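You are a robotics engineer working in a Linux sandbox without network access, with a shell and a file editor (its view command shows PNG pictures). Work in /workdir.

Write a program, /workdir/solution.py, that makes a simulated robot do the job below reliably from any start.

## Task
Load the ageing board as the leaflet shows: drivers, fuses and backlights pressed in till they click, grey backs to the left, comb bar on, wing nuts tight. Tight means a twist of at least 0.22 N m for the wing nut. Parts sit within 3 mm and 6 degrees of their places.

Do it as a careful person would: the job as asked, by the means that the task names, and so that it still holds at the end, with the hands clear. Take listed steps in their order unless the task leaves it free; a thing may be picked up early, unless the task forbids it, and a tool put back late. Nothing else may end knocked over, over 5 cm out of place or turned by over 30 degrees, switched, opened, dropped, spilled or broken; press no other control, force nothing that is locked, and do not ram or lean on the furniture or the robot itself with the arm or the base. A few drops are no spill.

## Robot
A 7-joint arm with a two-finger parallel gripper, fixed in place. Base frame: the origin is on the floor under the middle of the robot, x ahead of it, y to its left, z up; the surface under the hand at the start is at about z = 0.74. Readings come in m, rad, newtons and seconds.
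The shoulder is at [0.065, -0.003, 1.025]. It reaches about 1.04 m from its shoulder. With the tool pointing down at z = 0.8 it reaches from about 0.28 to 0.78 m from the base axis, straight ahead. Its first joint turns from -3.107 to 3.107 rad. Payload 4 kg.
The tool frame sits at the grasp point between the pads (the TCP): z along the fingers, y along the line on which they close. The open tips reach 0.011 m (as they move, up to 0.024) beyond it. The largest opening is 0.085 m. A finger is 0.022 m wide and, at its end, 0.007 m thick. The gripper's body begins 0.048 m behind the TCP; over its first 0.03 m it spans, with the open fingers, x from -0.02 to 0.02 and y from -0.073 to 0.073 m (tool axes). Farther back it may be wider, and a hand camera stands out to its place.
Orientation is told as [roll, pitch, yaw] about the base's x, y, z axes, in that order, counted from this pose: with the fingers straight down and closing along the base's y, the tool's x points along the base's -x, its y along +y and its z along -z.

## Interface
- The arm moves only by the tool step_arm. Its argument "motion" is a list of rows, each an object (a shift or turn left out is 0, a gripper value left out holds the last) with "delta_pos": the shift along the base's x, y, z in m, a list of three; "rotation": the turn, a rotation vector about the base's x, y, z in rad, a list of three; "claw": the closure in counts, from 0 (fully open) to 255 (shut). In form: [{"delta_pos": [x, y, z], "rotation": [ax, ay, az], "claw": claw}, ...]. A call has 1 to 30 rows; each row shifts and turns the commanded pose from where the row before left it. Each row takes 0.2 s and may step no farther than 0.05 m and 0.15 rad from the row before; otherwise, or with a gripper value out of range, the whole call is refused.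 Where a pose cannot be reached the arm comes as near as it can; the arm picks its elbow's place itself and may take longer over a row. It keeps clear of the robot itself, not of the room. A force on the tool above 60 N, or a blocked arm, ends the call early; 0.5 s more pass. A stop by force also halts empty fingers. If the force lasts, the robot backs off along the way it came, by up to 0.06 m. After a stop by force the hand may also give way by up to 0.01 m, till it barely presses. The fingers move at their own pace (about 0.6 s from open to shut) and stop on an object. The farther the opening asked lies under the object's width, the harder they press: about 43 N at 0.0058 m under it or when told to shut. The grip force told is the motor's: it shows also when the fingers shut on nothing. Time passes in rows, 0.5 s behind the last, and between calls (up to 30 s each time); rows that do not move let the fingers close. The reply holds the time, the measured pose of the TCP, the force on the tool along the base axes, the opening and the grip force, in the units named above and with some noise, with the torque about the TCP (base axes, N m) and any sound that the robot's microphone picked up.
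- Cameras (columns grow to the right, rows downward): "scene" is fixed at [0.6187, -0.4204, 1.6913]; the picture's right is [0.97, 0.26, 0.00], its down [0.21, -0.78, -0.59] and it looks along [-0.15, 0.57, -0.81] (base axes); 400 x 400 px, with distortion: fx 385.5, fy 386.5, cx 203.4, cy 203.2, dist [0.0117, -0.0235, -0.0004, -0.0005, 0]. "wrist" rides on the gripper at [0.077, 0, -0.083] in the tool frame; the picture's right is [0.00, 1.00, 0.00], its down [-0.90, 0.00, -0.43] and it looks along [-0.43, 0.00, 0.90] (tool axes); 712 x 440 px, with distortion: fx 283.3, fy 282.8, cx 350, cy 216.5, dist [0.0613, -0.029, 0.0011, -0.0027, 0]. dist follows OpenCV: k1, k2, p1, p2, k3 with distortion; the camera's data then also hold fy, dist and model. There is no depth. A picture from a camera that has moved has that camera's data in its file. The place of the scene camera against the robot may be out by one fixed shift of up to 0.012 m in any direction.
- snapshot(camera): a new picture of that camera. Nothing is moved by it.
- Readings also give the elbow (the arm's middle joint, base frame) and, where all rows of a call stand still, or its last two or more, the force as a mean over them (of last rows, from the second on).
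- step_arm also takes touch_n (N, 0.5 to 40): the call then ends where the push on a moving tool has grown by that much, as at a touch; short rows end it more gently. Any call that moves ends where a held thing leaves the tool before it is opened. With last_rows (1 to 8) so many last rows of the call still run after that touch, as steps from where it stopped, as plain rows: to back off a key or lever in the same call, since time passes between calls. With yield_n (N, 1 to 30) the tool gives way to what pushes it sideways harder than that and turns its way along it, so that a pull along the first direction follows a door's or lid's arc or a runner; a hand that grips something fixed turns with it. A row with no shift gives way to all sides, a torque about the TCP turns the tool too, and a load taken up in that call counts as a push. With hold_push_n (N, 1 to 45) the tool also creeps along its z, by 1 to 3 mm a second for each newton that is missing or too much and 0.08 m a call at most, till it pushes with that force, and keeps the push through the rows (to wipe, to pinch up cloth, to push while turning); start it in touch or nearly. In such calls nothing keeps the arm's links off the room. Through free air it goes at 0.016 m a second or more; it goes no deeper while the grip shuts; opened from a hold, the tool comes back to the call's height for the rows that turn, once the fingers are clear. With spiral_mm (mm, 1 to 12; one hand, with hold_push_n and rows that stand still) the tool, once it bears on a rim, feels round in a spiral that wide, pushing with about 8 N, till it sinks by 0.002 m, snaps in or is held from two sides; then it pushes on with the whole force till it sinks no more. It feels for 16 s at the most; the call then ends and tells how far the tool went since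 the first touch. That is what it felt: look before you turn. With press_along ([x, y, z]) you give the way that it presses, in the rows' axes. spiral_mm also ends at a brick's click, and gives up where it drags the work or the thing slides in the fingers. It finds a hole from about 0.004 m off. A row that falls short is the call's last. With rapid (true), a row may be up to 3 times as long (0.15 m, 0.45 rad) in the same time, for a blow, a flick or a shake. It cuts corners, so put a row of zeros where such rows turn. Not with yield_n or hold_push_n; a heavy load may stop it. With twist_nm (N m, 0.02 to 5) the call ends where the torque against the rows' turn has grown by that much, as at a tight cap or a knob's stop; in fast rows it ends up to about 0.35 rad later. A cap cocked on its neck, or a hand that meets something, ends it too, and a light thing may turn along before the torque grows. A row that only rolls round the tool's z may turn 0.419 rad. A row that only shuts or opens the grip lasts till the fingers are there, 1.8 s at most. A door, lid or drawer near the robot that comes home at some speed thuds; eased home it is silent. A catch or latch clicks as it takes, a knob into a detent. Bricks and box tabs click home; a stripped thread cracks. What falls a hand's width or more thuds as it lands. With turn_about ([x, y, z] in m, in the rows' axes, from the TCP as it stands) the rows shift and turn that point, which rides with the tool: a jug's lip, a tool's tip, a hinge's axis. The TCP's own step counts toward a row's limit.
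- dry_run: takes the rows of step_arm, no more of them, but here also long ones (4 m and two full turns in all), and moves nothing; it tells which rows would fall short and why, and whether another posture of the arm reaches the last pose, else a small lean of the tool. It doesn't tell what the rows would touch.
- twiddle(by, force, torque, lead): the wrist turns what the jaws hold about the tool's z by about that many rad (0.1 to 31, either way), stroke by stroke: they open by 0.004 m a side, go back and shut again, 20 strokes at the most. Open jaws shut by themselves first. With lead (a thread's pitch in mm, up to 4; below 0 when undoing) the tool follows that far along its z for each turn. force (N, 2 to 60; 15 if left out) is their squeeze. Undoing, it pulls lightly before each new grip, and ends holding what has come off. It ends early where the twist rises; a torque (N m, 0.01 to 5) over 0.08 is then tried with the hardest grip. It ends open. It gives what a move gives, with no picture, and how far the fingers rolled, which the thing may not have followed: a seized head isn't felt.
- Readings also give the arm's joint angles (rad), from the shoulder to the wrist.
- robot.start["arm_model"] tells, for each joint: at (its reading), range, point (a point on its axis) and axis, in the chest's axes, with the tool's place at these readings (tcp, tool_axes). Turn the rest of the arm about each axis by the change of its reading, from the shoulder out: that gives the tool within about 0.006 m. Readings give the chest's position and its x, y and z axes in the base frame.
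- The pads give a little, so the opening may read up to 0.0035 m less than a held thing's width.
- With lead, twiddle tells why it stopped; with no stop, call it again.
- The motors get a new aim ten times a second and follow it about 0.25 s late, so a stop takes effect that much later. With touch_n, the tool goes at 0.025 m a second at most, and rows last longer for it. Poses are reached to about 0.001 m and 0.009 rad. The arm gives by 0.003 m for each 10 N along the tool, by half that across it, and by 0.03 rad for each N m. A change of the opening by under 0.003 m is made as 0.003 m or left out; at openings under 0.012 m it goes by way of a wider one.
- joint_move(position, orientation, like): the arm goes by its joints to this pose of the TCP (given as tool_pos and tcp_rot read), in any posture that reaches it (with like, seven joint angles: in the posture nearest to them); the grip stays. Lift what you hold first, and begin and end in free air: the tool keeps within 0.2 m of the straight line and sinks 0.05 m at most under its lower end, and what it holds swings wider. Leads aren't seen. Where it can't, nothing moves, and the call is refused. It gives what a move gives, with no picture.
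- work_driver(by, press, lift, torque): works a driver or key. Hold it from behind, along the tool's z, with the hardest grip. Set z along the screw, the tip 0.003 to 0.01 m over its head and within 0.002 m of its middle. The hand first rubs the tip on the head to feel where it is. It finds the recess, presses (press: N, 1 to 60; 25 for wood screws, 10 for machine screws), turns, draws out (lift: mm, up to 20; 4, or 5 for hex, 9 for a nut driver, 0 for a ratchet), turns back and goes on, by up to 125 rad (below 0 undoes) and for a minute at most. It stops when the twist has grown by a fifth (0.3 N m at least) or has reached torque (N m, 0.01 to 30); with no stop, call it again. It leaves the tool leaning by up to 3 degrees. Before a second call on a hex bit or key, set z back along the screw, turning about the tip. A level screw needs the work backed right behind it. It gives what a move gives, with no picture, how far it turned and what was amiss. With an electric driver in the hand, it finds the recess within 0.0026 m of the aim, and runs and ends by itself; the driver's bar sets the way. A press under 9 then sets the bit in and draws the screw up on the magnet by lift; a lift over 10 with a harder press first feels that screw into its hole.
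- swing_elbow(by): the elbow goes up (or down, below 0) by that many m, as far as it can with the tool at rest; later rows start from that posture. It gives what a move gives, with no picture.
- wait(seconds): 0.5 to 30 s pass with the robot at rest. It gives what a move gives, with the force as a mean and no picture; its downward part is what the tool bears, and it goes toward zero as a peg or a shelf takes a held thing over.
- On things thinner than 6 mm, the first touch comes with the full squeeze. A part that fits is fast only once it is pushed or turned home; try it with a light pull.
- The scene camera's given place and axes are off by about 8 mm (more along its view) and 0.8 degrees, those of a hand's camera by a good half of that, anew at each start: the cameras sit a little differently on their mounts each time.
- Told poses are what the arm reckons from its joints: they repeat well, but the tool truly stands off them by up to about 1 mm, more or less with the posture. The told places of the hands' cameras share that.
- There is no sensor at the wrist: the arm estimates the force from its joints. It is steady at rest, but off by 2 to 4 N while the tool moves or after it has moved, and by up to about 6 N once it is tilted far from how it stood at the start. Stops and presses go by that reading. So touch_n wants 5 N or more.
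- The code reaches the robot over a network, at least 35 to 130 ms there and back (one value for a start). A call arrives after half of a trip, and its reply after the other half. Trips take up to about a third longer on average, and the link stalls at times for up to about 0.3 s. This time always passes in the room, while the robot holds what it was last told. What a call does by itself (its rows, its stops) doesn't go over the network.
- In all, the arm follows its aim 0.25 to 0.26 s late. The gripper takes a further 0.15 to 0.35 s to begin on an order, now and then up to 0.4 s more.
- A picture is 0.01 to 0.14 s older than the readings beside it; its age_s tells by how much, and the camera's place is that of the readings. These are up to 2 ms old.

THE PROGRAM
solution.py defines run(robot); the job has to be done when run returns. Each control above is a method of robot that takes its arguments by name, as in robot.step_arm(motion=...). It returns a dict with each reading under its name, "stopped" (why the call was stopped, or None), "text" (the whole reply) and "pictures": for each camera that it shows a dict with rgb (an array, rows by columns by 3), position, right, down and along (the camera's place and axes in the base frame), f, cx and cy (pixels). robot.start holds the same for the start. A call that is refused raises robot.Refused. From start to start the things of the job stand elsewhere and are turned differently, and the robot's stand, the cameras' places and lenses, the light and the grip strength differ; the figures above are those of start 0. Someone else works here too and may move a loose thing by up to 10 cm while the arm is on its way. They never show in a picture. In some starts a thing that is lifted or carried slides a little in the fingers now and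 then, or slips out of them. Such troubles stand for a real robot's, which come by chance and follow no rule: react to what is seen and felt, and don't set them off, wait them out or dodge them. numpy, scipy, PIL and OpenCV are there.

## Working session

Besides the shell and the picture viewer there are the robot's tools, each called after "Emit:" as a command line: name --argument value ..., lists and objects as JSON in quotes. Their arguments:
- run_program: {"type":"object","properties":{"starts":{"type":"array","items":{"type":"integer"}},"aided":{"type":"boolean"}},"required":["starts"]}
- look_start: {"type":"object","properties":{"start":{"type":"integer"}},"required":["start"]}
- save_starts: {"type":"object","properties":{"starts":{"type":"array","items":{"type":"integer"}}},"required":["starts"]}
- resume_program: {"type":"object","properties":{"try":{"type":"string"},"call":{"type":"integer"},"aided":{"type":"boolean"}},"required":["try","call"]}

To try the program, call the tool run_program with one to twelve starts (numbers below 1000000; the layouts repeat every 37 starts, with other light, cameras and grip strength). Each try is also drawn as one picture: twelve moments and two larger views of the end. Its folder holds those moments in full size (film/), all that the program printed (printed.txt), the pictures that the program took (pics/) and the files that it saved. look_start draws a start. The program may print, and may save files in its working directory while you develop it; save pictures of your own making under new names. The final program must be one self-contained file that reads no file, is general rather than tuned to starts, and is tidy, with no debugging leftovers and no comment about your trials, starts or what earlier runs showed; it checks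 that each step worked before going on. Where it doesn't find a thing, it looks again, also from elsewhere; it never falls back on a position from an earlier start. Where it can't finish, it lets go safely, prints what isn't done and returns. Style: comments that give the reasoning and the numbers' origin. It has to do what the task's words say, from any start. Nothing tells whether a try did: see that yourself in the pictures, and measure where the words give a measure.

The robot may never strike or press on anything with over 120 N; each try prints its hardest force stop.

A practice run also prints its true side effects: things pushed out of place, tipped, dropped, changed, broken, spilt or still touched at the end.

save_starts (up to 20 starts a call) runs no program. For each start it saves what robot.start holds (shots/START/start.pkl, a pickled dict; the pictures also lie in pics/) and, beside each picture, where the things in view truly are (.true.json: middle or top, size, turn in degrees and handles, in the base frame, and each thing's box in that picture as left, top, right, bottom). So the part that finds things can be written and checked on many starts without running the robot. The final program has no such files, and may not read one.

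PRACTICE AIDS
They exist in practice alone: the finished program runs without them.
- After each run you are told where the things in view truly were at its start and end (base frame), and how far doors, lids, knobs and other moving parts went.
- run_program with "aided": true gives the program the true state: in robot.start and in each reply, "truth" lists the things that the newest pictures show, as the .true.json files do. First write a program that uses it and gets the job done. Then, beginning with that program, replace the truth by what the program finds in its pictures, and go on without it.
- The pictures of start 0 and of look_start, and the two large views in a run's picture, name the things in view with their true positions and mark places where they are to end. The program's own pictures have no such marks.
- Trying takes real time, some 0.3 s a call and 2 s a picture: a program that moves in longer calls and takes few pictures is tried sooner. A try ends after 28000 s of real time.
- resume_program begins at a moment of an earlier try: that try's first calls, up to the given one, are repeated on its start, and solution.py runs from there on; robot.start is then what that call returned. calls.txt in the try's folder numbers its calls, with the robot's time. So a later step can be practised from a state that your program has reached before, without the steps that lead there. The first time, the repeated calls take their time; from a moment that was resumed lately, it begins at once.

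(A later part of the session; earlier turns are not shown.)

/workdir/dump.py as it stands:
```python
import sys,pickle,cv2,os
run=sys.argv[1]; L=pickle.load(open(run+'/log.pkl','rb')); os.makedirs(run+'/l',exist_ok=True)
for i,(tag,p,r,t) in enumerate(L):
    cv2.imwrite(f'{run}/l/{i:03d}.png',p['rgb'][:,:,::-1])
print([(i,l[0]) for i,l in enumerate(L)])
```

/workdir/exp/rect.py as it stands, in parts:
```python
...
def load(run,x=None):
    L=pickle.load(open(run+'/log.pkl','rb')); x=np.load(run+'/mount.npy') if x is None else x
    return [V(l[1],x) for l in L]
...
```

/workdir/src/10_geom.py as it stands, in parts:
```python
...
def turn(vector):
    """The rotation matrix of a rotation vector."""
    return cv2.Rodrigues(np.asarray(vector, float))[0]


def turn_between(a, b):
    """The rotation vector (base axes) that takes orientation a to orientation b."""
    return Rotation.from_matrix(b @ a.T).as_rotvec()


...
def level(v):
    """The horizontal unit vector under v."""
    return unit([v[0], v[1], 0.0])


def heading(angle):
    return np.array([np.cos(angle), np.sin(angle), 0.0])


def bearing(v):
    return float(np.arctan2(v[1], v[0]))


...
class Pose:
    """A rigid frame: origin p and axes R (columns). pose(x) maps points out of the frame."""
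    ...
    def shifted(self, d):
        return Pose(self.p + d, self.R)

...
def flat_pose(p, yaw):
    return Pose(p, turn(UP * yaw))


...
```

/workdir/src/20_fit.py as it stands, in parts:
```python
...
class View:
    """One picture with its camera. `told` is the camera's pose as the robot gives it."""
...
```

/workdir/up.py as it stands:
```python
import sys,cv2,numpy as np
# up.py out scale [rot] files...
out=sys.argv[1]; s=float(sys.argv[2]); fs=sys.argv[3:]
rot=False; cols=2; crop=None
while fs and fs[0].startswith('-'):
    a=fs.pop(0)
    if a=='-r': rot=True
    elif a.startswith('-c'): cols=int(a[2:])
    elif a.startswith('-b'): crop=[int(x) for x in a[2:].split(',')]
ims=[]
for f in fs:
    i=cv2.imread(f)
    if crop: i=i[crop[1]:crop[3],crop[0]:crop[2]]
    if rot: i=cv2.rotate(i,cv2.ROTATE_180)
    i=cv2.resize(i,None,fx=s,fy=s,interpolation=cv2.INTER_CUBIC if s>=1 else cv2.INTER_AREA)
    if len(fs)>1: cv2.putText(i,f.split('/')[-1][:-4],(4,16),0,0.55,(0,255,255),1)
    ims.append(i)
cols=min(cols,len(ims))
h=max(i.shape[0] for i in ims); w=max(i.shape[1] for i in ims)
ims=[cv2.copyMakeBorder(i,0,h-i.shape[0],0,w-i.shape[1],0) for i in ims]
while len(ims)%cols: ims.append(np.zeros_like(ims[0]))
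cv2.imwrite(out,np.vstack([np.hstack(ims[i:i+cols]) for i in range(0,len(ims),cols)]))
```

View /workdir/v/a.png

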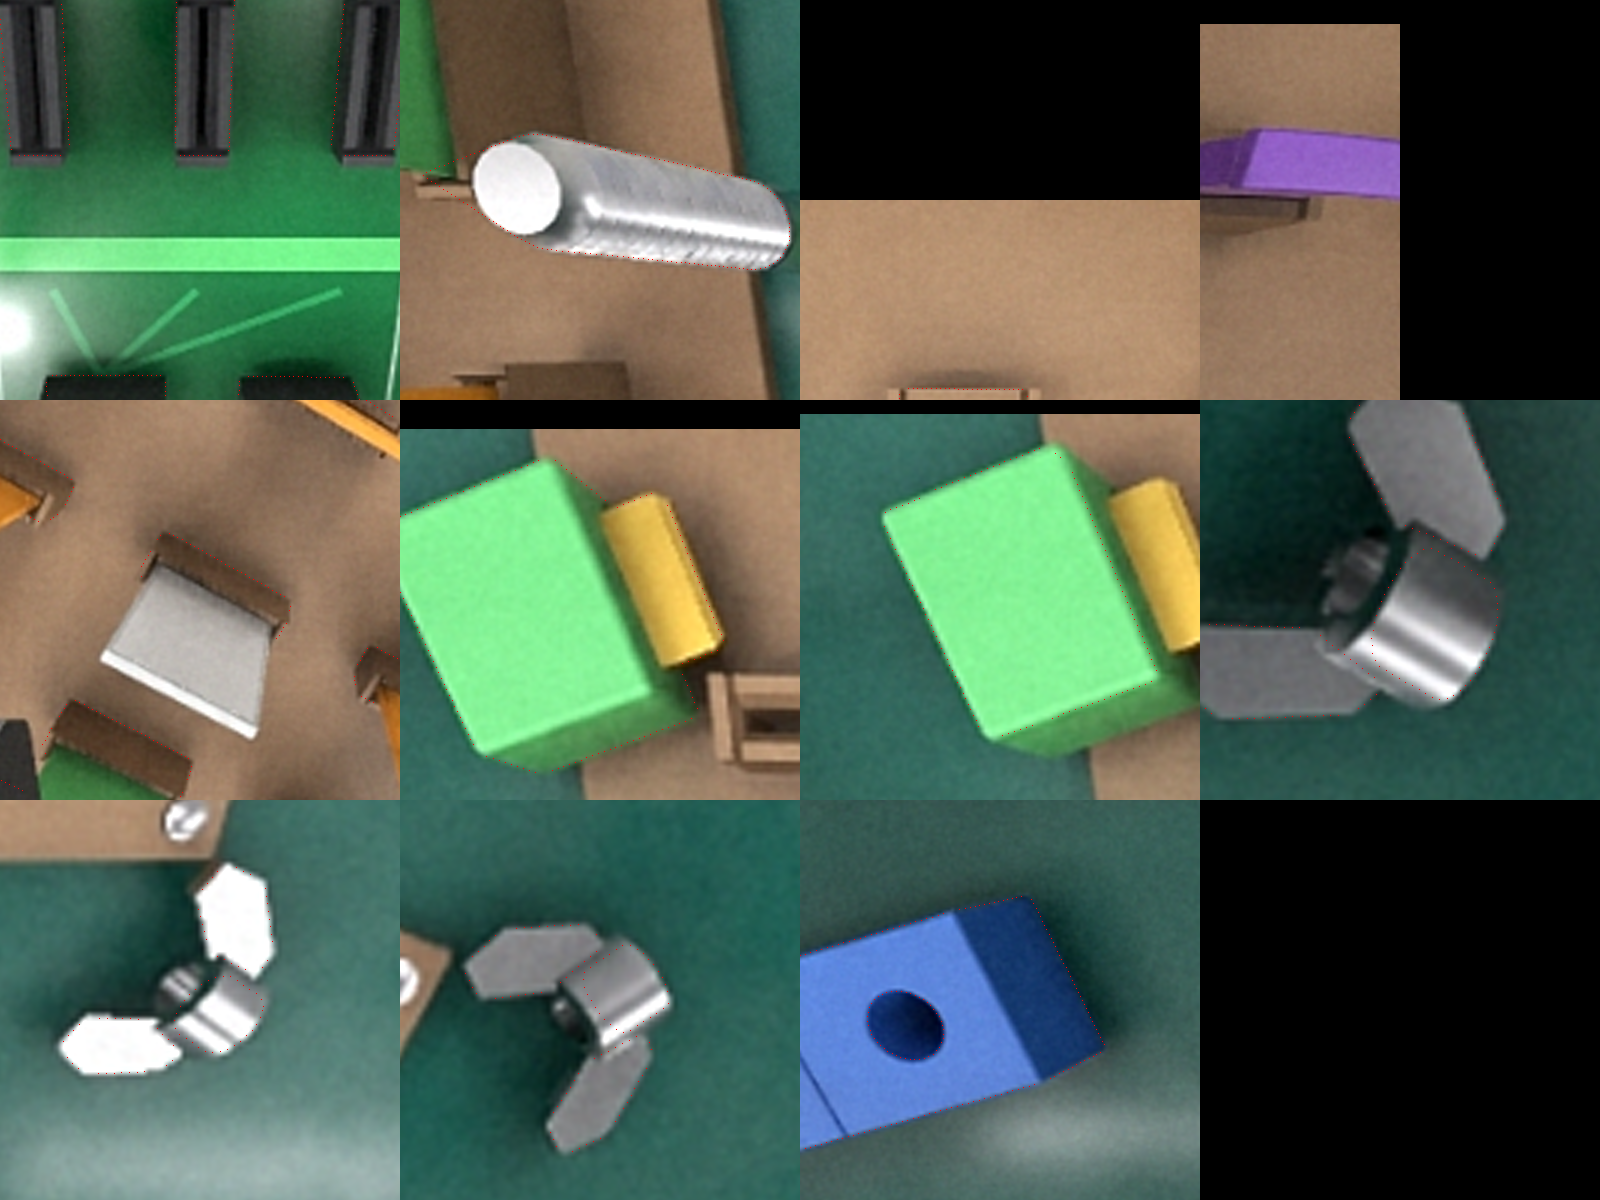

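```bash
cd /workdir
python3 - <<'EOF'
exec(open('/workdir/exp/dev.py').read())
R0=np.diag([-1.,1,-1])
for s in range(0,24,2):
    d=pickle.load(open(f'/workdir/shots/{s}/start.pkl','rb')); p=d['pictures']['wrist']
    T=Pose(d['tool_pos'],Rotation.from_euler('xyz',d['tcp_rot']).as_matrix()@R0); c=T.inv()@View(p).told
    q=d['pictures']['scene']
    print(s,c.p*1e3,c.z,p['f'],p['cx'],p['cy'],p['dist'][:2],'|',q['f'],q['position'])
EOF
cat > src/30_arm.py <<'EOF'


# ---------------------------------------------------------------- the arm

TOOL_DOWN = np.diag([-1.0, 1.0, -1.0])      # the tool's axes at roll = pitch = yaw = 0
FULL_OPEN = 0.0853


class Trouble(Exception):
    """A step did not come out as it should."""


def tip_reach(width):
    """How far the finger tips stand beyond the TCP. The fingers swing on 57.5 mm links, which
    gives the stated 11 mm when open and 24 mm when shut."""
    return np.sqrt(0.0575 ** 2 - (width / 2 - 0.0056) ** 2) - 0.033


def hand_axes(side, lean=0.0):
    """Tool axes with the camera on the level side `side`; lean > 0 swings the fingers that way."""
    x = level(side)
    y = np.cross(-UP, x)
    return turn(y * lean) @ np.column_stack([x, y, -UP])


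class Kinematics:
    """The arm's joints, from the model that the robot gives at the start."""

    def __init__(self, start):
        model = start["arm_model"]
        chest = Pose(start["chest position"], np.array(start["chest axes"]).T)
        self.zero = np.array(model["at"])
        self.low, self.high = np.array(model["range"]).T
        self.points, self.axes = chest(model["point"]), np.array(model["axis"]) @ chest.R.T
        self.tool = chest @ Pose(model["tcp"], np.array(model["tool_axes"]).T)

    def forward(self, q):
        """The tool's pose, and a point on each joint's axis with that axis."""
        R, p = np.eye(3), np.zeros(3)
        points, axes = np.empty((7, 3)), np.empty((7, 3))
        for k in range(7):
            points[k], axes[k] = R @ self.points[k] + p, R @ self.axes[k]
            R = R @ turn(self.axes[k] * (q[k] - self.zero[k]))
            p = points[k] - R @ self.points[k]
        return Pose(p, R) @ self.tool, points, axes

    def solve(self, goal, seed, margin=0.12):
        """Joint angles near `seed` that reach the goal with the elbow up, or None."""
        q = np.array(seed, float)
        low, high = self.low + margin, self.high - margin
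        low[3] += 0.25          # a nearly straight elbow cannot follow small corrections
        for _ in range(40):
            tool, points, axes = self.forward(q)
            miss = np.concatenate([goal.p - tool.p, 0.3 * cv2.Rodrigues(goal.R @ tool.R.T)[0][:, 0]])
            J = np.vstack([np.cross(axes, tool.p - points).T, 0.3 * axes.T])
            over = np.clip(q, low, high) - q
            pull = np.where(over != 0, 0.3, 0.0)
            pull[2] += 2e-5     # the third joint swings the elbow out, and is best left at 0
            want = np.where(over != 0, over, -q)
            step = np.linalg.solve(J.T @ J + np.diag(pull + 2e-4), J.T @ miss + pull * want)
            q += step * min(1, 0.4 / (np.abs(step).max() + 1e-9))
            if np.abs(step).max() < 4e-3:
                break
        ok = np.linalg.norm(miss) < 2e-3 and np.abs(over).max() < 0.03 and abs(q[2]) < 1.1
        return q if ok else None

    def postures(self, goal):
        """The elbow-up postures that reach the goal, the easiest first."""
        wrist = goal.p - 0.31 * goal.z
        found = []
        for q5, q6 in ((0, 1.1), (1.5, 0.9), (-1.5, 0.9), (0, -0.5), (1.5, -0.9), (-1.5, -0.9)):
            seed = np.array([bearing(wrist), 0.5, 0, 1.5, q5, q6, 0])
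            tool, _, axes = self.forward(seed)
            seed[6] = np.arctan2(np.cross(tool.x, goal.x) @ axes[6], tool.x @ goal.x)
            q = self.solve(goal, seed)
            if q is not None and all(np.abs(q - other).max() > 0.5 for other in found):
                found.append(q)
        return sorted(found, key=self.strain)

    @staticmethod
    def strain(q):
        """Grows as the elbow swings out or straightens and as the wrist nears its limits."""
        return (q[2] ** 2 + 0.05 * (q[4] ** 2 + q[6] ** 2) + 2 * max(abs(q[6]) - 2.4, 0)
                + 2 * max(abs(q[5]) - 1.7, 0) + 2 * max(0.7 - q[3], 0) + 2 * max(q[3] - 2.25, 0))


class Arm:
    """Moves by poses instead of rows, and keeps the last readings."""

    def __init__(self, robot):
        self.robot, self.reply = robot, robot.start
        self.kinematics = Kinematics(robot.start)
        self.sounds = ""

    @property
    def pose(self):
        return Pose(self.reply["tool_pos"],
                    Rotation.from_euler("xyz", self.reply["tcp_rot"]).as_matrix() @ TOOL_DOWN)

    @property
    def joints(self):
        return np.array(self.reply["joint angles"])

    @property
    def width(self):
        return self.reply["width"]

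    @property
    def force(self):
        return np.array(self.reply["contact_force"])

    def call(self, name, **arguments):
        try:
            self.reply = getattr(self.robot, name)(**arguments)
        except self.robot.Refused as refusal:
            raise Trouble(f"{name} was refused: {refusal}") from None
        return self.reply["stopped"]

    def rows(self, rows, **options):
        """Runs rows in as many calls as they need. Returns why it stopped early, or None."""
        for k in range(0, len(rows), 30):
            stopped = self.call("step_arm", motion=rows[k:k + 30], **options)
            if stopped:
                return stopped
        return None

    def path(self, poses, step=0.04, swing=0.13):
        """Rows from the present pose through the given poses in straight lines."""
        rows, last = [], self.pose
        for pose in poses:
            shift, rotation = pose.p - last.p, turn_between(last.R, pose.R)
            n = int(max(np.linalg.norm(shift) / step, np.linalg.norm(rotation) / swing)) + 1
            rows += [{"delta_pos": (shift / n).tolist(), "rotation": (rotation / n).tolist()}] * n
            last = pose
        return rows

    def move(self, *poses, step=0.04, opening=None, **options):
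        rows = self.path(poses, step)
        if opening is not None:
            rows[0] = dict(rows[0], claw=self.claw(opening))
        return self.rows(rows, **options)

    def settle(self, pose, within=0.4 * MM):
        """The joints stick a little, so a pose is asked for again until it is met closely."""
        for _ in range(4):
            now = self.pose
            if np.linalg.norm(now.p - pose.p) < within and np.linalg.norm(turn_between(now.R, pose.R)) < 0.005:
                break
            self.move(pose)

    def joint_move(self, pose, like):
        angles = Rotation.from_matrix(pose.R @ TOOL_DOWN).as_euler("xyz")
        return self.call("joint_move", position=pose.p.tolist(), orientation=angles.tolist(),
                         like=np.asarray(like).tolist())

    @staticmethod
    def claw(opening):
        return int(np.clip(round((FULL_OPEN - opening) * 3000), 0, 255))    # 3 counts to the mm

    def grip(self, opening):
        self.rows([{"claw": self.claw(opening)}, {"delta_pos": [0.0, 0.0, 0.0]}])
EOF
cat > exp/dbg.py <<'EOF'


import pickle
LOG=[]
_call=Arm.call
def _dbg(self,name,**a):
    s=_call(self,name,**a); r=self.reply
    known=('time_s','tool_pos','tcp_rot','contact_force','wrist_torque','width','grasp_force','joint angles','elbow','chest','joints allow')
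    extra=[l for l in r['text'].split('\n') if not l.startswith(known)]
    print('  %s%s t=%.1f p=%s r=%s F=%s T=%s w=%.1f g=%.0f'%(name[:4],{k:v for k,v in a.items() if k not in('motion','position','orientation','like')} or '',r['time_s'],np.round(np.array(r['tool_pos'])*1e3,1).tolist(),r['tcp_rot'],r['contact_force'],r['wrist_torque'][2],r['width']*1e3,r['grasp_force']),'q',np.round(r['joint angles'],1).tolist() if name=='joint_move' else '',extra or '',[k for k in r if not k.startswith(known) and k not in('stopped','text','pictures','truth')] or '')
    return s
Arm.call=_dbg
def snap(arm,tag,cam='wrist'):
    r=arm.robot.snapshot(camera=cam); LOG.append((tag,r['pictures'][cam],{k:v for k,v in arm.reply.items() if k not in('pictures','truth')},r.get('truth')))
    print('snap',len(LOG)-1,tag); pickle.dump(LOG,open('log.pkl','wb')); return r
def truth(r,name):
    for t in r.get('truth') or []:
        if name in t['name']: print('   TRUTH',{k:v for k,v in t.items() if k not in('box','size')})
def jm(arm,pose):
    qs=arm.kinematics.postures(pose); arm.joint_move(pose,qs[0])
def at(point,R,local): return Pose(np.array(point)-R@np.array(local),R)
CAM=np.array([0.077,0,-0.083])
B=flat_pose([0.4901,-0.100,0.7616],-np.pi/2); PL=flat_pose([0.4778,-0.405,0.744],-np.pi/2); RK=flat_pose([0.470,0.220,0.744],-np.pi/2)
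EOF
cat > exp/e3.py <<'EOF'
def run(robot):
    a=Arm(robot)
    # nut close-ups
    n=np.array([0.349,-0.493,0.748])
    jm(a,at(n+[0,0,0.25],hand_axes(EX),CAM))
    for side,lean,h in((0,0,0.13),(-60,0,0.13),(-120,0,0.13),(-170,10,0.13),(-120,25,0.13),(-40,25,0.13),(60,0,0.14)):
        R=hand_axes(heading(side*DEG),lean*DEG); a.move(at(n,R,[0.022,0,0.035])); snap(a,'nut')
    # white driver: body centre (0.288,-0.4024,0.747), its top points along -y_rot
    c=np.array([0.288,-0.4024,0.747]); blade=heading((8.165+90)*DEG)
    R=hand_axes(blade,55*DEG); loc=np.array([-0.006,0,0.0195])
    g=at(c-blade*0.002,R,loc)
    r=robot.dry_run(motion=a.path([g.shifted(UP*0.1)],step=1,swing=3)); print(r)
    a.move(a.pose.shifted(UP*0.12))
    print([np.round(q,2) for q in a.kinematics.postures(g)])
    jm(a,g.shifted(UP*0.12)); a.move(g.shifted(UP*0.03),opening=0.04); snap(a,'pre')
    a.move(g,step=0.01,touch_n=6); a.settle(g); snap(a,'at'); a.grip(0); snap(a,'grip'); snap(a,'s','scene')
    zz=-blade; D=Pose(c,np.column_stack([np.cross(UP,zz),UP,zz])); held=a.pose.inv()@D
    a.move(g.shifted(UP*0.15)); r=snap(a,'lift'); truth(r,'white driver')
    goal=None
    for yaw in(0,np.pi):
        T=PL@flat_pose(np.array([55,18,10+11])*MM,yaw)@held.inv()
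        if T.z@PL.y>0: goal=T
    jm(a,goal.shifted(UP*0.14)); snap(a,'over'); h=goal.shifted(UP*0.011); a.move(h.shifted(UP*0.02)); a.move(h,step=0.01); a.settle(h); r=snap(a,'hover'); truth(r,'white driver'); snap(a,'s','scene')
    a.move(goal.shifted(-UP*0.003),step=0.003,touch_n=6); r=snap(a,'in'); truth(r,'white driver'); print(goal.p)
    a.grip(0.04); a.move(a.pose.shifted(-goal.z*0.04)); r=snap(a,'rel'); truth(r,'white driver'); a.move(a.pose.shifted(UP*0.1))
    # regrasp across thickness
    c=PL(np.array([55,18,21])*MM); R=hand_axes(PL.x); g=at(c-UP*0.005,R,[0,0,0.024])
    jm(a,g.shifted(UP*0.12)); a.move(g.shifted(UP*0.03),opening=0.026); r=snap(a,'pre2'); truth(r,'white driver'); a.move(g,step=0.01,touch_n=6); a.settle(g); a.grip(0); snap(a,'grip2')
    held=a.pose.inv()@flat_pose(c,-np.pi/2)
    a.move(g.shifted(UP*0.14)); snap(a,'lift2')
    goal=B@Pose(np.array([-95,-37,10+11])*MM)@held.inv()
    a.move(goal.shifted(UP*0.12)); h=goal.shifted(UP*0.011); a.move(h); a.settle(h); r=snap(a,'hover2'); truth(r,'white driver'); print(goal.p)
    a.move(goal.shifted(-UP*0.004),step=0.003,touch_n=6); r=snap(a,'in2'); truth(r,'white driver')
    for f in(10,18,26,34,42):
        a.rows([{'delta_pos':[0,0,0]}]*5,hold_push_n=f)
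    r=snap(a,'pressed'); truth(r,'white driver')
    a.move(a.pose.shifted(UP*0.011),step=0.002,touch_n=40)
    a.move(a.pose.shifted(UP*0.003),step=0.001)
    a.grip(0.026); a.move(a.pose.shifted(UP*0.04));  r=snap(a,'done'); truth(r,'white driver')
EOF
cat src/*.py exp/dbg.py exp/e3.py > solution.py
```

```text
0 [ 76.601  -0.447 -82.3  ] [-0.43   0.001  0.903] 283.3 350.0 216.5 [ 0.061 -0.029] | 385.5 [ 0.619 -0.42   1.691]
2 [ 76.499  -0.023 -82.501] [-0.429  0.002  0.903] 283.3 350.0 216.5 [ 0.061 -0.029] | 539.8 [-0.373 -1.168  1.994]
4 [ 76.5  -0.4 -82.4] [-0.431  0.001  0.902] 283.3 350.0 216.5 [ 0.061 -0.029] | 370.8 [-0.316  0.622  1.399]
6 [ 76.301  -0.447 -82.5  ] [-0.431 -0.001  0.902] 283.3 350.0 216.5 [ 0.061 -0.029] | 447.6 [0.17  0.577 1.482]
8 [ 76.4     0.035 -82.5  ] [-0.431  0.001  0.903] 283.3 350.0 216.5 [ 0.061 -0.029] | 347.0 [-0.256  0.564  1.437]
10 [ 76.318  -0.213 -82.676] [-0.431  0.     0.902] 283.3 350.0 216.5 [ 0.061 -0.029] | 411.5 [ 0.822 -0.497  1.405]
12 [ 76.3  -0.3 -82.6] [-0.429  0.001  0.903] 283.3 350.0 216.5 [ 0.061 -0.029] | 392.8 [-0.145  0.351  1.593]
14 [ 76.734  -0.188 -82.654] [-0.429 -0.001  0.903] 283.3 350.0 216.5 [ 0.061 -0.029] | 429.8 [-0.392  0.339  1.453]
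16 [ 76.1  -0.5 -82.5] [-0.429 -0.001  0.903] 283.3 350.0 216.5 [ 0.061 -0.029] | 539.8 [ 0.788 -0.807  1.643]
18 [ 78.7  -0.1 -81.6] [-0.43  -0.001  0.903] 283.3 350.0 216.5 [ 0.061 -0.029] | 391.6 [-0.259  0.502  1.381]
20 [ 76.1  -0.2 -82.4] [-0.431 -0.     0.902] 283.3 350.0 216.5 [ 0.061 -0.029] | 378.8 [-0.13   0.444  1.661]
22 [ 76.6    -0.565 -82.399] [-0.43   0.001  0.903] 283.3 350.0 216.5 [ 0.061 -0.029] | 539.8 [0.025 0.52  1.964]
```

Emit:
run_program --starts '[6]' --aided true

```text
start 6: the program crashed; ended at 31 s after 17 calls; force stops 0; side effects: none; picture: runs/006_start6/film.png
truly, at the start (base frame, m): blue comb bar middle [0.344, -0.072, 0.747], turned -74.0 degrees; silver spacer tube middle [0.552, -0.365, 0.785], turned -90.0 degrees; silver spacer tube middle [0.552, -0.445, 0.785], turned -90.0 degrees; white plug-in backlight middle [0.47, 0.221, 0.786], turned -90.0 degrees; white plug-in backlight middle [0.545, 0.284, 0.786], turned -90.0 degrees; white plug-in backlight middle [0.395, 0.154, 0.786], turned -90.0 degrees; green plug-in backlight middle [0.395, 0.284, 0.786], turned -90.0 degrees; green plug-in backlight middle [0.545, 0.154, 0.786], turned -90.0 degrees; green plug-in backlight middle [0.47, 0.286, 0.786], turned -90.0 degrees; orange plug-in backlight middle [0.545, 0.219, 0.786], turned -90.0 degrees; orange plug-in backlight middle [0.47, 0.154, 0.786], turned -90.0 degrees; orange plug-in backlight middle [0.395, 0.219, 0.786], turned -90.0 degrees; green driver block middle [0.506, -0.323, 0.751], turned -161.0 degrees; orange driver block middle [0.609, -0.234, 0.747], turned -172.0 degrees; white driver block middle [0.287, -0.398, 0.747], turned 8.0 degrees; purple fuse middle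 [0.445, -0.35, 0.757], turned -90.0 degrees
truly, at the end (base frame, m): blue comb bar middle [0.344, -0.072, 0.747], turned -74.0 degrees; silver spacer tube middle [0.552, -0.365, 0.785], turned -90.0 degrees; silver spacer tube middle [0.552, -0.445, 0.785], turned -90.0 degrees; white plug-in backlight middle [0.47, 0.221, 0.786], turned -90.0 degrees; white plug-in backlight middle [0.545, 0.284, 0.786], turned -90.0 degrees; white plug-in backlight middle [0.395, 0.154, 0.786], turned -90.0 degrees; green plug-in backlight middle [0.395, 0.284, 0.786], turned -90.0 degrees; green plug-in backlight middle [0.545, 0.154, 0.786], turned -90.0 degrees; green plug-in backlight middle [0.47, 0.286, 0.786], turned -90.0 degrees; orange plug-in backlight middle [0.545, 0.219, 0.786], turned -90.0 degrees; orange plug-in backlight middle [0.47, 0.154, 0.786], turned -90.0 degrees; orange plug-in backlight middle [0.395, 0.219, 0.786], turned -90.0 degrees; green driver block middle [0.506, -0.323, 0.751], turned -161.0 degrees; orange driver block middle [0.609, -0.234, 0.747], turned -172.0 degrees; white driver block middle [0.287, -0.398, 0.747], turned 8.0 degrees; purple fuse middle [0.445, -0.46, 0.757], turned -90.0 degrees
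003, 0.038, 0.085], 'yaw': -90.0, 'tilt': 2, 'foot_top_z': [0.744, 0.829]}, {'name': 'white plug-in backlight', 'centre': [0.395, 0.154, 0.786], 'size': [0.003, 0.038, 0.085], 'yaw': -90.0, 'tilt': 2, 'foot_top_z': [0.744, 0.829]}, {'name': 'green plug-in backlight', 'centre': [0.395, 0.284, 0.786], 'size': [0.003, 0.038, 0.085], 'yaw': -90.0, 'tilt': 2, 'foot_top_z': [0.744, 0.829]}, {'name': 'green plug-in backlight', 'centre': [0.545, 0.154, 0.786], 'size': [0.003, 0.038, 0.085], 'yaw': -90.0, 'tilt': 2, 'foot_top_z': [0.744, 0.829]}, {'name': 'green plug-in backlight', 'centre': [0.47, 0.286, 0.786], 'size': [0.003, 0.038, 0.085], 'yaw': -90.0, 'tilt': 2, 'foot_top_z': [0.744, 0.829]}, {'name': 'orange plug-in backlight', 'centre': [0.545, 0.219, 0.786], 'size': [0.003, 0.038, 0.085], 'yaw': -90.0, 'tilt': 2, 'foot_top_z': [0.744, 0.829]}, {'name': 'orange plug-in backlight', 'centre': [0.47, 0.154, 0.786], 'size': [0.003, 0.038, 0.085], 'yaw': -90.0, 'tilt': 2, 'foot_top_z': [0.744, 0.829]}, {'name': 'orange plug-in backlight', 'centre': [0.395, 0.219, 0.786], 'size': [0.003, 0.038, 0.085], 'yaw': -90.0, 'tilt': 2, 'foot_top_z': [0.744, 0.829]}, {'name': 'green driver block', 'centre': [0.506, -0.323, 0.751], 'size': [0.024, 0.014, 0.03], 'yaw': -161.0, 'tilt': 90, 'foot_top_z': [0.744, 0.758]}, {'name': 'orange driver block', 'centre': [0.609, -0.234, 0.747], 'size': [0.024, 0.014, 0.03], 'yaw': -172.0, 'tilt': 90, 'foot_top_z': [0.74, 0.754]}, {'name': 'white driver block', 'centre': [0.287, -0.398, 0.747], 'size': [0.024, 0.014, 0.03], 'yaw': 8.0, 'tilt': 90, 'foot_top_z': [0.74, 0.754]}, {'name': 'purple fuse', 'centre': [0.445, -0.46, 0.757], 'size': [0.019, 0.005, 0.02], 'yaw': -90.0, 'tilt': 8, 'foot_top_z': [0.747, 0.767]}], 'pictures': {}}
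  step t=30.7 p=[339.2, -512.1, 903.1] r=[-0.007, 0.0, -2.098] F=[0.9, 0.4, -0.6] T=-0.1 w=85.3 g=0 q   
[]
Traceback (most recent call last):
  File "solution.py", line 479, in run
    jm(a,g.shifted(UP*0.12)); a.move(g.shifted(UP*0.03),opening=0.04); snap(a,'pre')
    ~~^^^^^^^^^^^^^^^^^^^^^^
  File "solution.py", line 461, in jm
    qs=arm.kinematics.postures(pose); arm.joint_move(pose,qs[0])
                                                          ~~^^^
IndexError: list index out of range
```

```bash
cd /workdir && grep -o "^{'stopped'.\{0,900\}" runs/006_start6/printed.txt | cut -c1-700; cp runs/006_start6/log.pkl /tmp/nutlog.pkl; python3 - <<'EOF'
s=open('/workdir/exp/e3.py').read()
a=s.index("    # nut close-ups"); b=s.index("    R=hand_axes(blade,55*DEG)")
s=s[:a]+'''    c=np.array([0.288,-0.4024,0.747]); blade=heading((8.165+90)*DEG)
    g=at(c-UP*0.005,hand_axes(-blade),[0,0,0.024]); jm(a,g.shifted(UP*0.12)); a.move(g.shifted(UP*0.02),opening=0.04); a.move(g,step=0.01,touch_n=6); a.grip(0); snap(a,'fetch')
    held=a.pose.inv()@Pose(c,hand_axes(blade))
    c=np.array([0.31,-0.40,0.747]); blade=heading(25*DEG); g=Pose(c,hand_axes(blade))@held.inv()
    a.move(a.pose.shifted(UP*0.03),g.shifted(UP*0.03)); a.move(g.shifted(-UP*0.002),step=0.01,touch_n=6); a.grip(0.04); a.move(g.shifted(UP*0.12)); r=snap(a,'staged'); truth(r,'white driver')
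'''+s[b:]
s=s.replace("    r=robot.dry_run(motion=a.path([g.shifted(UP*0.1)],step=1,swing=3)); print(r)\n    a.move(a.pose.shifted(UP*0.12))\n","    r=robot.dry_run(motion=a.path([g.shifted(UP*0.1)],step=1,swing=3)); print(r['text'],list(r))\n")
open('/workdir/exp/e3.py','w').write(s)
EOF
cat src/*.py exp/dbg.py exp/e3.py > solution.py
```

```text
{'stopped': None, 'text': 'would fall short: row 1 (row 1: joint 6 at its end (1 is at the shoulder); short by 0.021 m and 0.175 rad; no clear posture reaches the last pose from here; it does with the tool turned by [-0.175, -0.14, -0.157] rad about the base axes)', 'would fall short': 'row 1 (row 1: joint 6 at its end (1 is at the shoulder); short by 0.021 m and 0.175 rad; no clear posture reaches the last pose from here; it does with the tool turned by [-0.175, -0.14, -0.157] rad about the base axes)', 'truth': [{'name': 'blue comb bar', 'centre': [0.344, -0.072, 0.747], 'size': [0.306, 0.024, 0.014], 'yaw': -74.0, 'tilt': 0, 'foot_top_z': [0.74, 0.754]}, {'name': 'silver spacer tube', 'ce
```

Emit:
run_program --starts '[6]' --aided true

```text
start 6: the program crashed; ended at 40 s after 26 calls; force stops 0; side effects: ab driver white is still touched; picture: runs/007_start6/film.png
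truly, at the start (base frame, m): blue comb bar middle [0.344, -0.072, 0.747], turned -74.0 degrees; silver spacer tube middle [0.552, -0.365, 0.785], turned -90.0 degrees; silver spacer tube middle [0.552, -0.445, 0.785], turned -90.0 degrees; white plug-in backlight middle [0.47, 0.221, 0.786], turned -90.0 degrees; white plug-in backlight middle [0.545, 0.284, 0.786], turned -90.0 degrees; white plug-in backlight middle [0.395, 0.154, 0.786], turned -90.0 degrees; green plug-in backlight middle [0.395, 0.284, 0.786], turned -90.0 degrees; green plug-in backlight middle [0.545, 0.154, 0.786], turned -90.0 degrees; green plug-in backlight middle [0.47, 0.286, 0.786], turned -90.0 degrees; orange plug-in backlight middle [0.545, 0.219, 0.786], turned -90.0 degrees; orange plug-in backlight middle [0.47, 0.154, 0.786], turned -90.0 degrees; orange plug-in backlight middle [0.395, 0.219, 0.786], turned -90.0 degrees; green driver block middle [0.506, -0.323, 0.751], turned -161.0 degrees; orange driver block middle [0.609, -0.234, 0.747], turned -172.0 degrees; white driver block middle [0.287, -0.398, 0.747], turned 8.0 degrees; purple fuse middle [0.445, -0.35, 0.757], turned -90.0 degrees
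truly, at the end (base frame, m): blue comb bar middle [0.344, -0.072, 0.747], turned -74.0 degrees; silver spacer tube middle [0.552, -0.365, 0.785], turned -90.0 degrees; silver spacer tube middle [0.552, -0.445, 0.785], turned -90.0 degrees; white plug-in backlight middle [0.47, 0.221, 0.786], turned -90.0 degrees; white plug-in backlight middle [0.545, 0.284, 0.786], turned -90.0 degrees; white plug-in backlight middle [0.395, 0.154, 0.786], turned -90.0 degrees; green plug-in backlight middle [0.395, 0.284, 0.786], turned -90.0 degrees; green plug-in backlight middle [0.545, 0.154, 0.786], turned -90.0 degrees; green plug-in backlight middle [0.47, 0.286, 0.786], turned -90.0 degrees; orange plug-in backlight middle [0.545, 0.219, 0.786], turned -90.0 degrees; orange plug-in backlight middle [0.47, 0.154, 0.786], turned -90.0 degrees; orange plug-in backlight middle [0.395, 0.219, 0.786], turned -90.0 degrees; green driver block middle [0.506, -0.323, 0.751], turned -161.0 degrees; orange driver block middle [0.609, -0.234, 0.747], turned -172.0 degrees; white driver block middle [0.314, -0.397, 0.896], turned -65.0 degrees; purple fuse middle [0.445, -0.35, 0.757], turned -90.0 degrees
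, 0.956, -2.704] F=[0.6, 0.0, -4.1] T=-0.05 w=39.5 g=0 q [-1.7, 0.9, -0.2, 1.6, 2.4, -1.2, -0.7]  
  step t=31.2 p=[297.1, -405.6, 791.9] r=[-0.009, 0.965, -2.714] F=[-1.1, -0.4, -1.5] T=0.1 w=39.5 g=0 q   
snap 2 pre
  step{'touch_n': 6} t=33.1 p=[297.5, -406.0, 763.6] r=[0.009, 0.962, -2.691] F=[-2.0, 0.4, -2.6] T=-0.12 w=39.5 g=0 q   
  step t=34.0 p=[296.6, -406.5, 763.4] r=[-0.007, 0.953, -2.712] F=[-2.5, 0.1, -2.7] T=-0.06 w=39.5 g=0 q   
  step t=34.8 p=[296.3, -405.8, 762.7] r=[0.009, 0.962, -2.7] F=[-1.5, -1.4, -2.6] T=0.31 w=39.5 g=0 q   
  step t=35.6 p=[297.5, -406.2, 762.6] r=[-0.009, 0.961, -2.714] F=[-3.1, -2.1, -2.6] T=0.14 w=39.5 g=0 q   
  step t=36.5 p=[296.4, -406.7, 763.7] r=[0.007, 0.963, -2.7] F=[-2.2, -2.7, -2.5] T=0.22 w=39.5 g=0 q   
snap 3 at
  step t=38.1 p=[296.5, -406.6, 763.9] r=[0.007, 0.963, -2.702] F=[-2.3, -2.6, -2.2] T=0.21 w=23.9 g=44 q  ['mean force: [-2.33, -2.64, -2.45]'] ['mean force']
snap 4 grip
snap 5 s
  step t=40.0 p=[297.1, -405.3, 913.3] r=[-0.003, 0.96, -2.702] F=[-1.5, -2.5, -1.7] T=0.24 w=23.9 g=44 q   
snap 6 lift
   TRUTH {'name': 'white driver block', 'centre': [0.313, -0.397, 0.896], 'yaw': -65.0, 'tilt': 90, 'foot_top_z': [0.889, 0.903]}
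Traceback (most recent call last):
  File "solution.py", line 484, in run
    jm(a,goal.shifted(UP*0.14)); snap(a,'over'); h=goal.shifted(UP*0.011); a.move(h.shifted(UP*0.02)); a.move(h,step=0.01); a.settle(h); r=snap(a,'hover'); truth(r,'white driver'); snap(a,'s','scene')
    ~~^^^^^^^^^^^^^^^^^^^^^^^^^
  File "solution.py", line 461, in jm
    qs=arm.kinematics.postures(pose); arm.joint_move(pose,qs[0])
                                      ~~~~~~~~~~~~~~^^^^^^^^^^^^
  File "solution.py", line 433, in joint_move
    return self.call("joint_move", position=pose.p.tolist(), orientation=angles.tolist(),
           ~~~~~~~~~^^^^^^^^^^^^^^^^^^^^^^^^^^^^^^^^^^^^^^^^^^^^^^^^^^^^^^^^^^^^^^^^^^^^^
  File "solution.py", line 448, in _dbg
    s=_call(self,name,**a); r=self.reply
  File "solution.py", line 396, in call
    raise Trouble(f"{name} was refused: {refusal}") from None
<run_path>.Trouble: joint_move was refused: it found no way there; nothing moved
```

```bash
cd /workdir && cat > exp/e4.py <<'EOF'
def run(robot):
    Arm.call=_call
    a=Arm(robot)
    g=Pose([0.45,-0.1,0.95],hand_axes(EX)); jm(a,g)
    def e(t): return np.r_[(a.pose.p-t.p)*1e3,turn_between(t.R,a.pose.R)*1e3].round(1)
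    for name,d in(('x',[3e-4,0,0,0,0,0]),('y',[0,3e-4,0,0,0,0]),('z',[0,0,3e-4,0,0,0]),('rx',[0,0,0,2e-3,0,0])):
        k='x y z rx'.split().index(name); out=[]
        for s in [1]*7+[-1]*9+[1]*2:
            dd=np.array(d)*s; a.rows([{'delta_pos':dd[:3].tolist(),'rotation':dd[3:].tolist()}]); out.append(float(e(g)[k]))
        print(name,out)
    rng=np.random.default_rng(0)
    print('open loop, out and back')
    for i in range(8):
        d=rng.normal(0,0.02,3); d=d*min(1,0.045/np.linalg.norm(d))
        a.rows([{'delta_pos':d.tolist()}]*2); e1=e(g.shifted(2*d)); a.rows([{'delta_pos':(-d).tolist()}]*2); print(e1,e(g))
    print('slow finish / still rows')
    for i in range(4):
        t=Pose(g.p+rng.normal(0,0.03,3),hand_axes(heading(rng.normal()*0.5),rng.normal()*0.4))
        a.move(t); print('A',e(t))
        a.rows([{'delta_pos':[0,0,0]}]*3); print(' still',e(t))
        for j in range(3):
            a.rows([{'delta_pos':(t.p-a.pose.p).tolist()}]); print(' corr',e(t))
EOF
cat src/*.py exp/dbg.py exp/e4.py > solution.py
```

```text
(no output)
```

Emit:
run_program --starts '[6]'

```text
start 6: the program ran to its end; ended at 107 s after 109 calls; force stops 0; side effects: none; picture: runs/008_start6/film.png
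truly, at the start (base frame, m): blue comb bar middle [0.344, -0.072, 0.747], turned -74.0 degrees; silver spacer tube middle [0.552, -0.365, 0.785], turned -90.0 degrees; silver spacer tube middle [0.552, -0.445, 0.785], turned -90.0 degrees; white plug-in backlight middle [0.47, 0.221, 0.786], turned -90.0 degrees; white plug-in backlight middle [0.545, 0.284, 0.786], turned -90.0 degrees; white plug-in backlight middle [0.395, 0.154, 0.786], turned -90.0 degrees; green plug-in backlight middle [0.395, 0.284, 0.786], turned -90.0 degrees; green plug-in backlight middle [0.545, 0.154, 0.786], turned -90.0 degrees; green plug-in backlight middle [0.47, 0.286, 0.786], turned -90.0 degrees; orange plug-in backlight middle [0.545, 0.219, 0.786], turned -90.0 degrees; orange plug-in backlight middle [0.47, 0.154, 0.786], turned -90.0 degrees; orange plug-in backlight middle [0.395, 0.219, 0.786], turned -90.0 degrees; green driver block middle [0.506, -0.323, 0.751], turned -161.0 degrees; orange driver block middle [0.609, -0.234, 0.747], turned -172.0 degrees; white driver block middle [0.287, -0.398, 0.747], turned 8.0 degrees; purple fuse middle [0.445, -0.35, 0.757], turned -90.0 degrees
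truly, at the end (base frame, m): blue comb bar middle [0.344, -0.072, 0.747], turned -74.0 degrees; silver spacer tube middle [0.552, -0.365, 0.785], turned -90.0 degrees; silver spacer tube middle [0.552, -0.445, 0.785], turned -90.0 degrees; white plug-in backlight middle [0.47, 0.221, 0.786], turned -90.0 degrees; white plug-in backlight middle [0.545, 0.284, 0.786], turned -90.0 degrees; white plug-in backlight middle [0.395, 0.154, 0.786], turned -90.0 degrees; green plug-in backlight middle [0.395, 0.284, 0.786], turned -90.0 degrees; green plug-in backlight middle [0.545, 0.154, 0.786], turned -90.0 degrees; green plug-in backlight middle [0.47, 0.286, 0.786], turned -90.0 degrees; orange plug-in backlight middle [0.545, 0.219, 0.786], turned -90.0 degrees; orange plug-in backlight middle [0.47, 0.154, 0.786], turned -90.0 degrees; orange plug-in backlight middle [0.395, 0.219, 0.786], turned -90.0 degrees; green driver block middle [0.506, -0.323, 0.751], turned -161.0 degrees; orange driver block middle [0.609, -0.234, 0.747], turned -172.0 degrees; white driver block middle [0.287, -0.398, 0.747], turned 8.0 degrees; purple fuse middle [0.445, -0.35, 0.757], turned -90.0 degrees
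x [0.4, 0.4, 0.4, 1.5, 1.5, 1.5, 1.7, 1.8, 1.5, 1.5, 0.5, 0.5, 0.5, 0.5, -0.4, -0.4, -0.4, -0.4]
y [0.3, 0.8, 0.7, 0.7, 1.8, 1.7, 1.7, 1.7, 1.7, 1.7, 0.7, 0.8, 0.8, -0.1, 0.0, -0.8, -0.7, -0.7]
z [0.2, 0.2, 1.3, 1.2, 1.2, 1.2, 2.3, 2.2, 1.0, 1.0, 1.0, 1.0, 0.2, 0.3, 0.3, -0.7, -0.6, 0.3]
rx [0.0, 0.0, 0.0, 9.0, 7.0, 7.0, 16.0, 16.0, 7.0, 9.0, 9.0, 9.0, 9.0, 0.0, -0.0, -0.0, -0.0, -0.0]
open loop, out and back
[-0.3 -0.3  0.2 -0.   2.   0.4] [ 0.   0.1 -0.4  0.   2.  -0.4]
[-0.2 -0.2 -0.3  2.   0.   0.4] [ 0.   0.1  0.2 -2.   1.  -0.4]
[ 0.5  0.  -0.7 -2.   4.   0.4] [-0.3  0.6  0.2  2.  -1.   0.4]
[-0.2 -0.2  0.3  0.  -1.   0.4] [ 1.   0.2 -0.1 -2.   4.   0.6]
[-0.5  0.2  0.2 -0.  -2.  -1.6] [ 0.5  0.   0.1 -2.   3.   0.6]
[-0.3  0.6 -0.1  0.   0.   0.4] [-0.1  0.4  0.2 -2.   2.   0.6]
[ 0.   0.6 -0.3 -2.   2.   0.6] [ 0.   0.3  0.1  2.  -0.  -0.6]
[-0.3 -0.4  0.   1.   4.  -1.6] [-0.1  0.3  0.3 -2.  -2.   0.6]
slow finish / still rows
A [ 0.1 -0.6 -0.3  4.4  2.2  0.7]
 still [ 0.1 -0.4  0.   4.4 -2.3  2.4]
 corr [ 0.1 -0.4 -0.1  2.6 -1.4  2.7]
 corr [-0.4  0.4 -0.3  2.6 -1.4  2.7]
 corr [-0.1 -0.4 -0.2  3.5  0.4  2.7]
A [ 0.1  0.5  0.5 -1.9  0.5  0.6]
 still [ 0.2  0.4  0.1 -1.8  1.5 -1.4]
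 corr [ 0.2  0.4  0.2 -1.9  0.5 -1.4]
 corr [ 0.2  0.4  0.2 -1.9  0.5 -1.4]
 corr [-0.9 -0.2 -0.7 -1.9  0.5 -1.4]
A [ 0.7 -0.3 -0.2 -0.  -0.4 -1.8]
 still [ 0.9 -0.3 -0.2  2.   1.5 -1.2]
 corr [-0.2 -0.9  0.2  2.   1.5 -1.2]
 corr [ 0.6  0.9  0.3  2.   1.5 -1.2]
 corr [-0.6  0.2  0.1  2.   1.5 -1.2]
A [ 0.6 -0.1  0.3 -1.9 -2.2  1.7]
 still [ 0.2  0.1 -0.1 -1.8 -0.8 -2. ]
 corr [ 0.2  0.1 -0.2 -1.8 -0.8 -2. ]
 corr [-1.  -0.4 -0.2 -1.8 -0.8 -2. ]
 corr [ 0.5  0.3  0.1 -1.8 -0.8 -2. ]
```

```bash
cd /workdir && cat runs/008_start6/printed.txt | head -16;  python3 dump.py runs/007_start6;P=runs/007_start6/l; python3 up.py v/a.png 1.0 -c3 $P/000.png $P/002.png $P/003.png $P/004.png $P/006.png $P/005.png
```

```text
x [0.4, 0.4, 0.4, 1.5, 1.5, 1.5, 1.7, 1.8, 1.5, 1.5, 0.5, 0.5, 0.5, 0.5, -0.4, -0.4, -0.4, -0.4]
y [0.3, 0.8, 0.7, 0.7, 1.8, 1.7, 1.7, 1.7, 1.7, 1.7, 0.7, 0.8, 0.8, -0.1, 0.0, -0.8, -0.7, -0.7]
z [0.2, 0.2, 1.3, 1.2, 1.2, 1.2, 2.3, 2.2, 1.0, 1.0, 1.0, 1.0, 0.2, 0.3, 0.3, -0.7, -0.6, 0.3]
rx [0.0, 0.0, 0.0, 9.0, 7.0, 7.0, 16.0, 16.0, 7.0, 9.0, 9.0, 9.0, 9.0, 0.0, -0.0, -0.0, -0.0, -0.0]
open loop, out and back
[-0.3 -0.3  0.2 -0.   2.   0.4] [ 0.   0.1 -0.4  0.   2.  -0.4]
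[-0.2 -0.2 -0.3  2.   0.   0.4] [ 0.   0.1  0.2 -2.   1.  -0.4]
[ 0.5  0.  -0.7 -2.   4.   0.4] [-0.3  0.6  0.2  2.  -1.   0.4]
[-0.2 -0.2  0.3  0.  -1.   0.4] [ 1.   0.2 -0.1 -2.   4.   0.6]
[-0.5  0.2  0.2 -0.  -2.  -1.6] [ 0.5  0.   0.1 -2.   3.   0.6]
[-0.3  0.6 -0.1  0.   0.   0.4] [-0.1  0.4  0.2 -2.   2.   0.6]
[ 0.   0.6 -0.3 -2.   2.   0.6] [ 0.   0.3  0.1  2.  -0.  -0.6]
[-0.3 -0.4  0.   1.   4.  -1.6] [-0.1  0.3  0.3 -2.  -2.   0.6]
slow finish / still rows
A [ 0.1 -0.6 -0.3  4.4  2.2  0.7]
 still [ 0.1 -0.4  0.   4.4 -2.3  2.4]
[(0, 'fetch'), (1, 'staged'), (2, 'pre'), (3, 'at'), (4, 'grip'), (5, 's'), (6, 'lift')]
```

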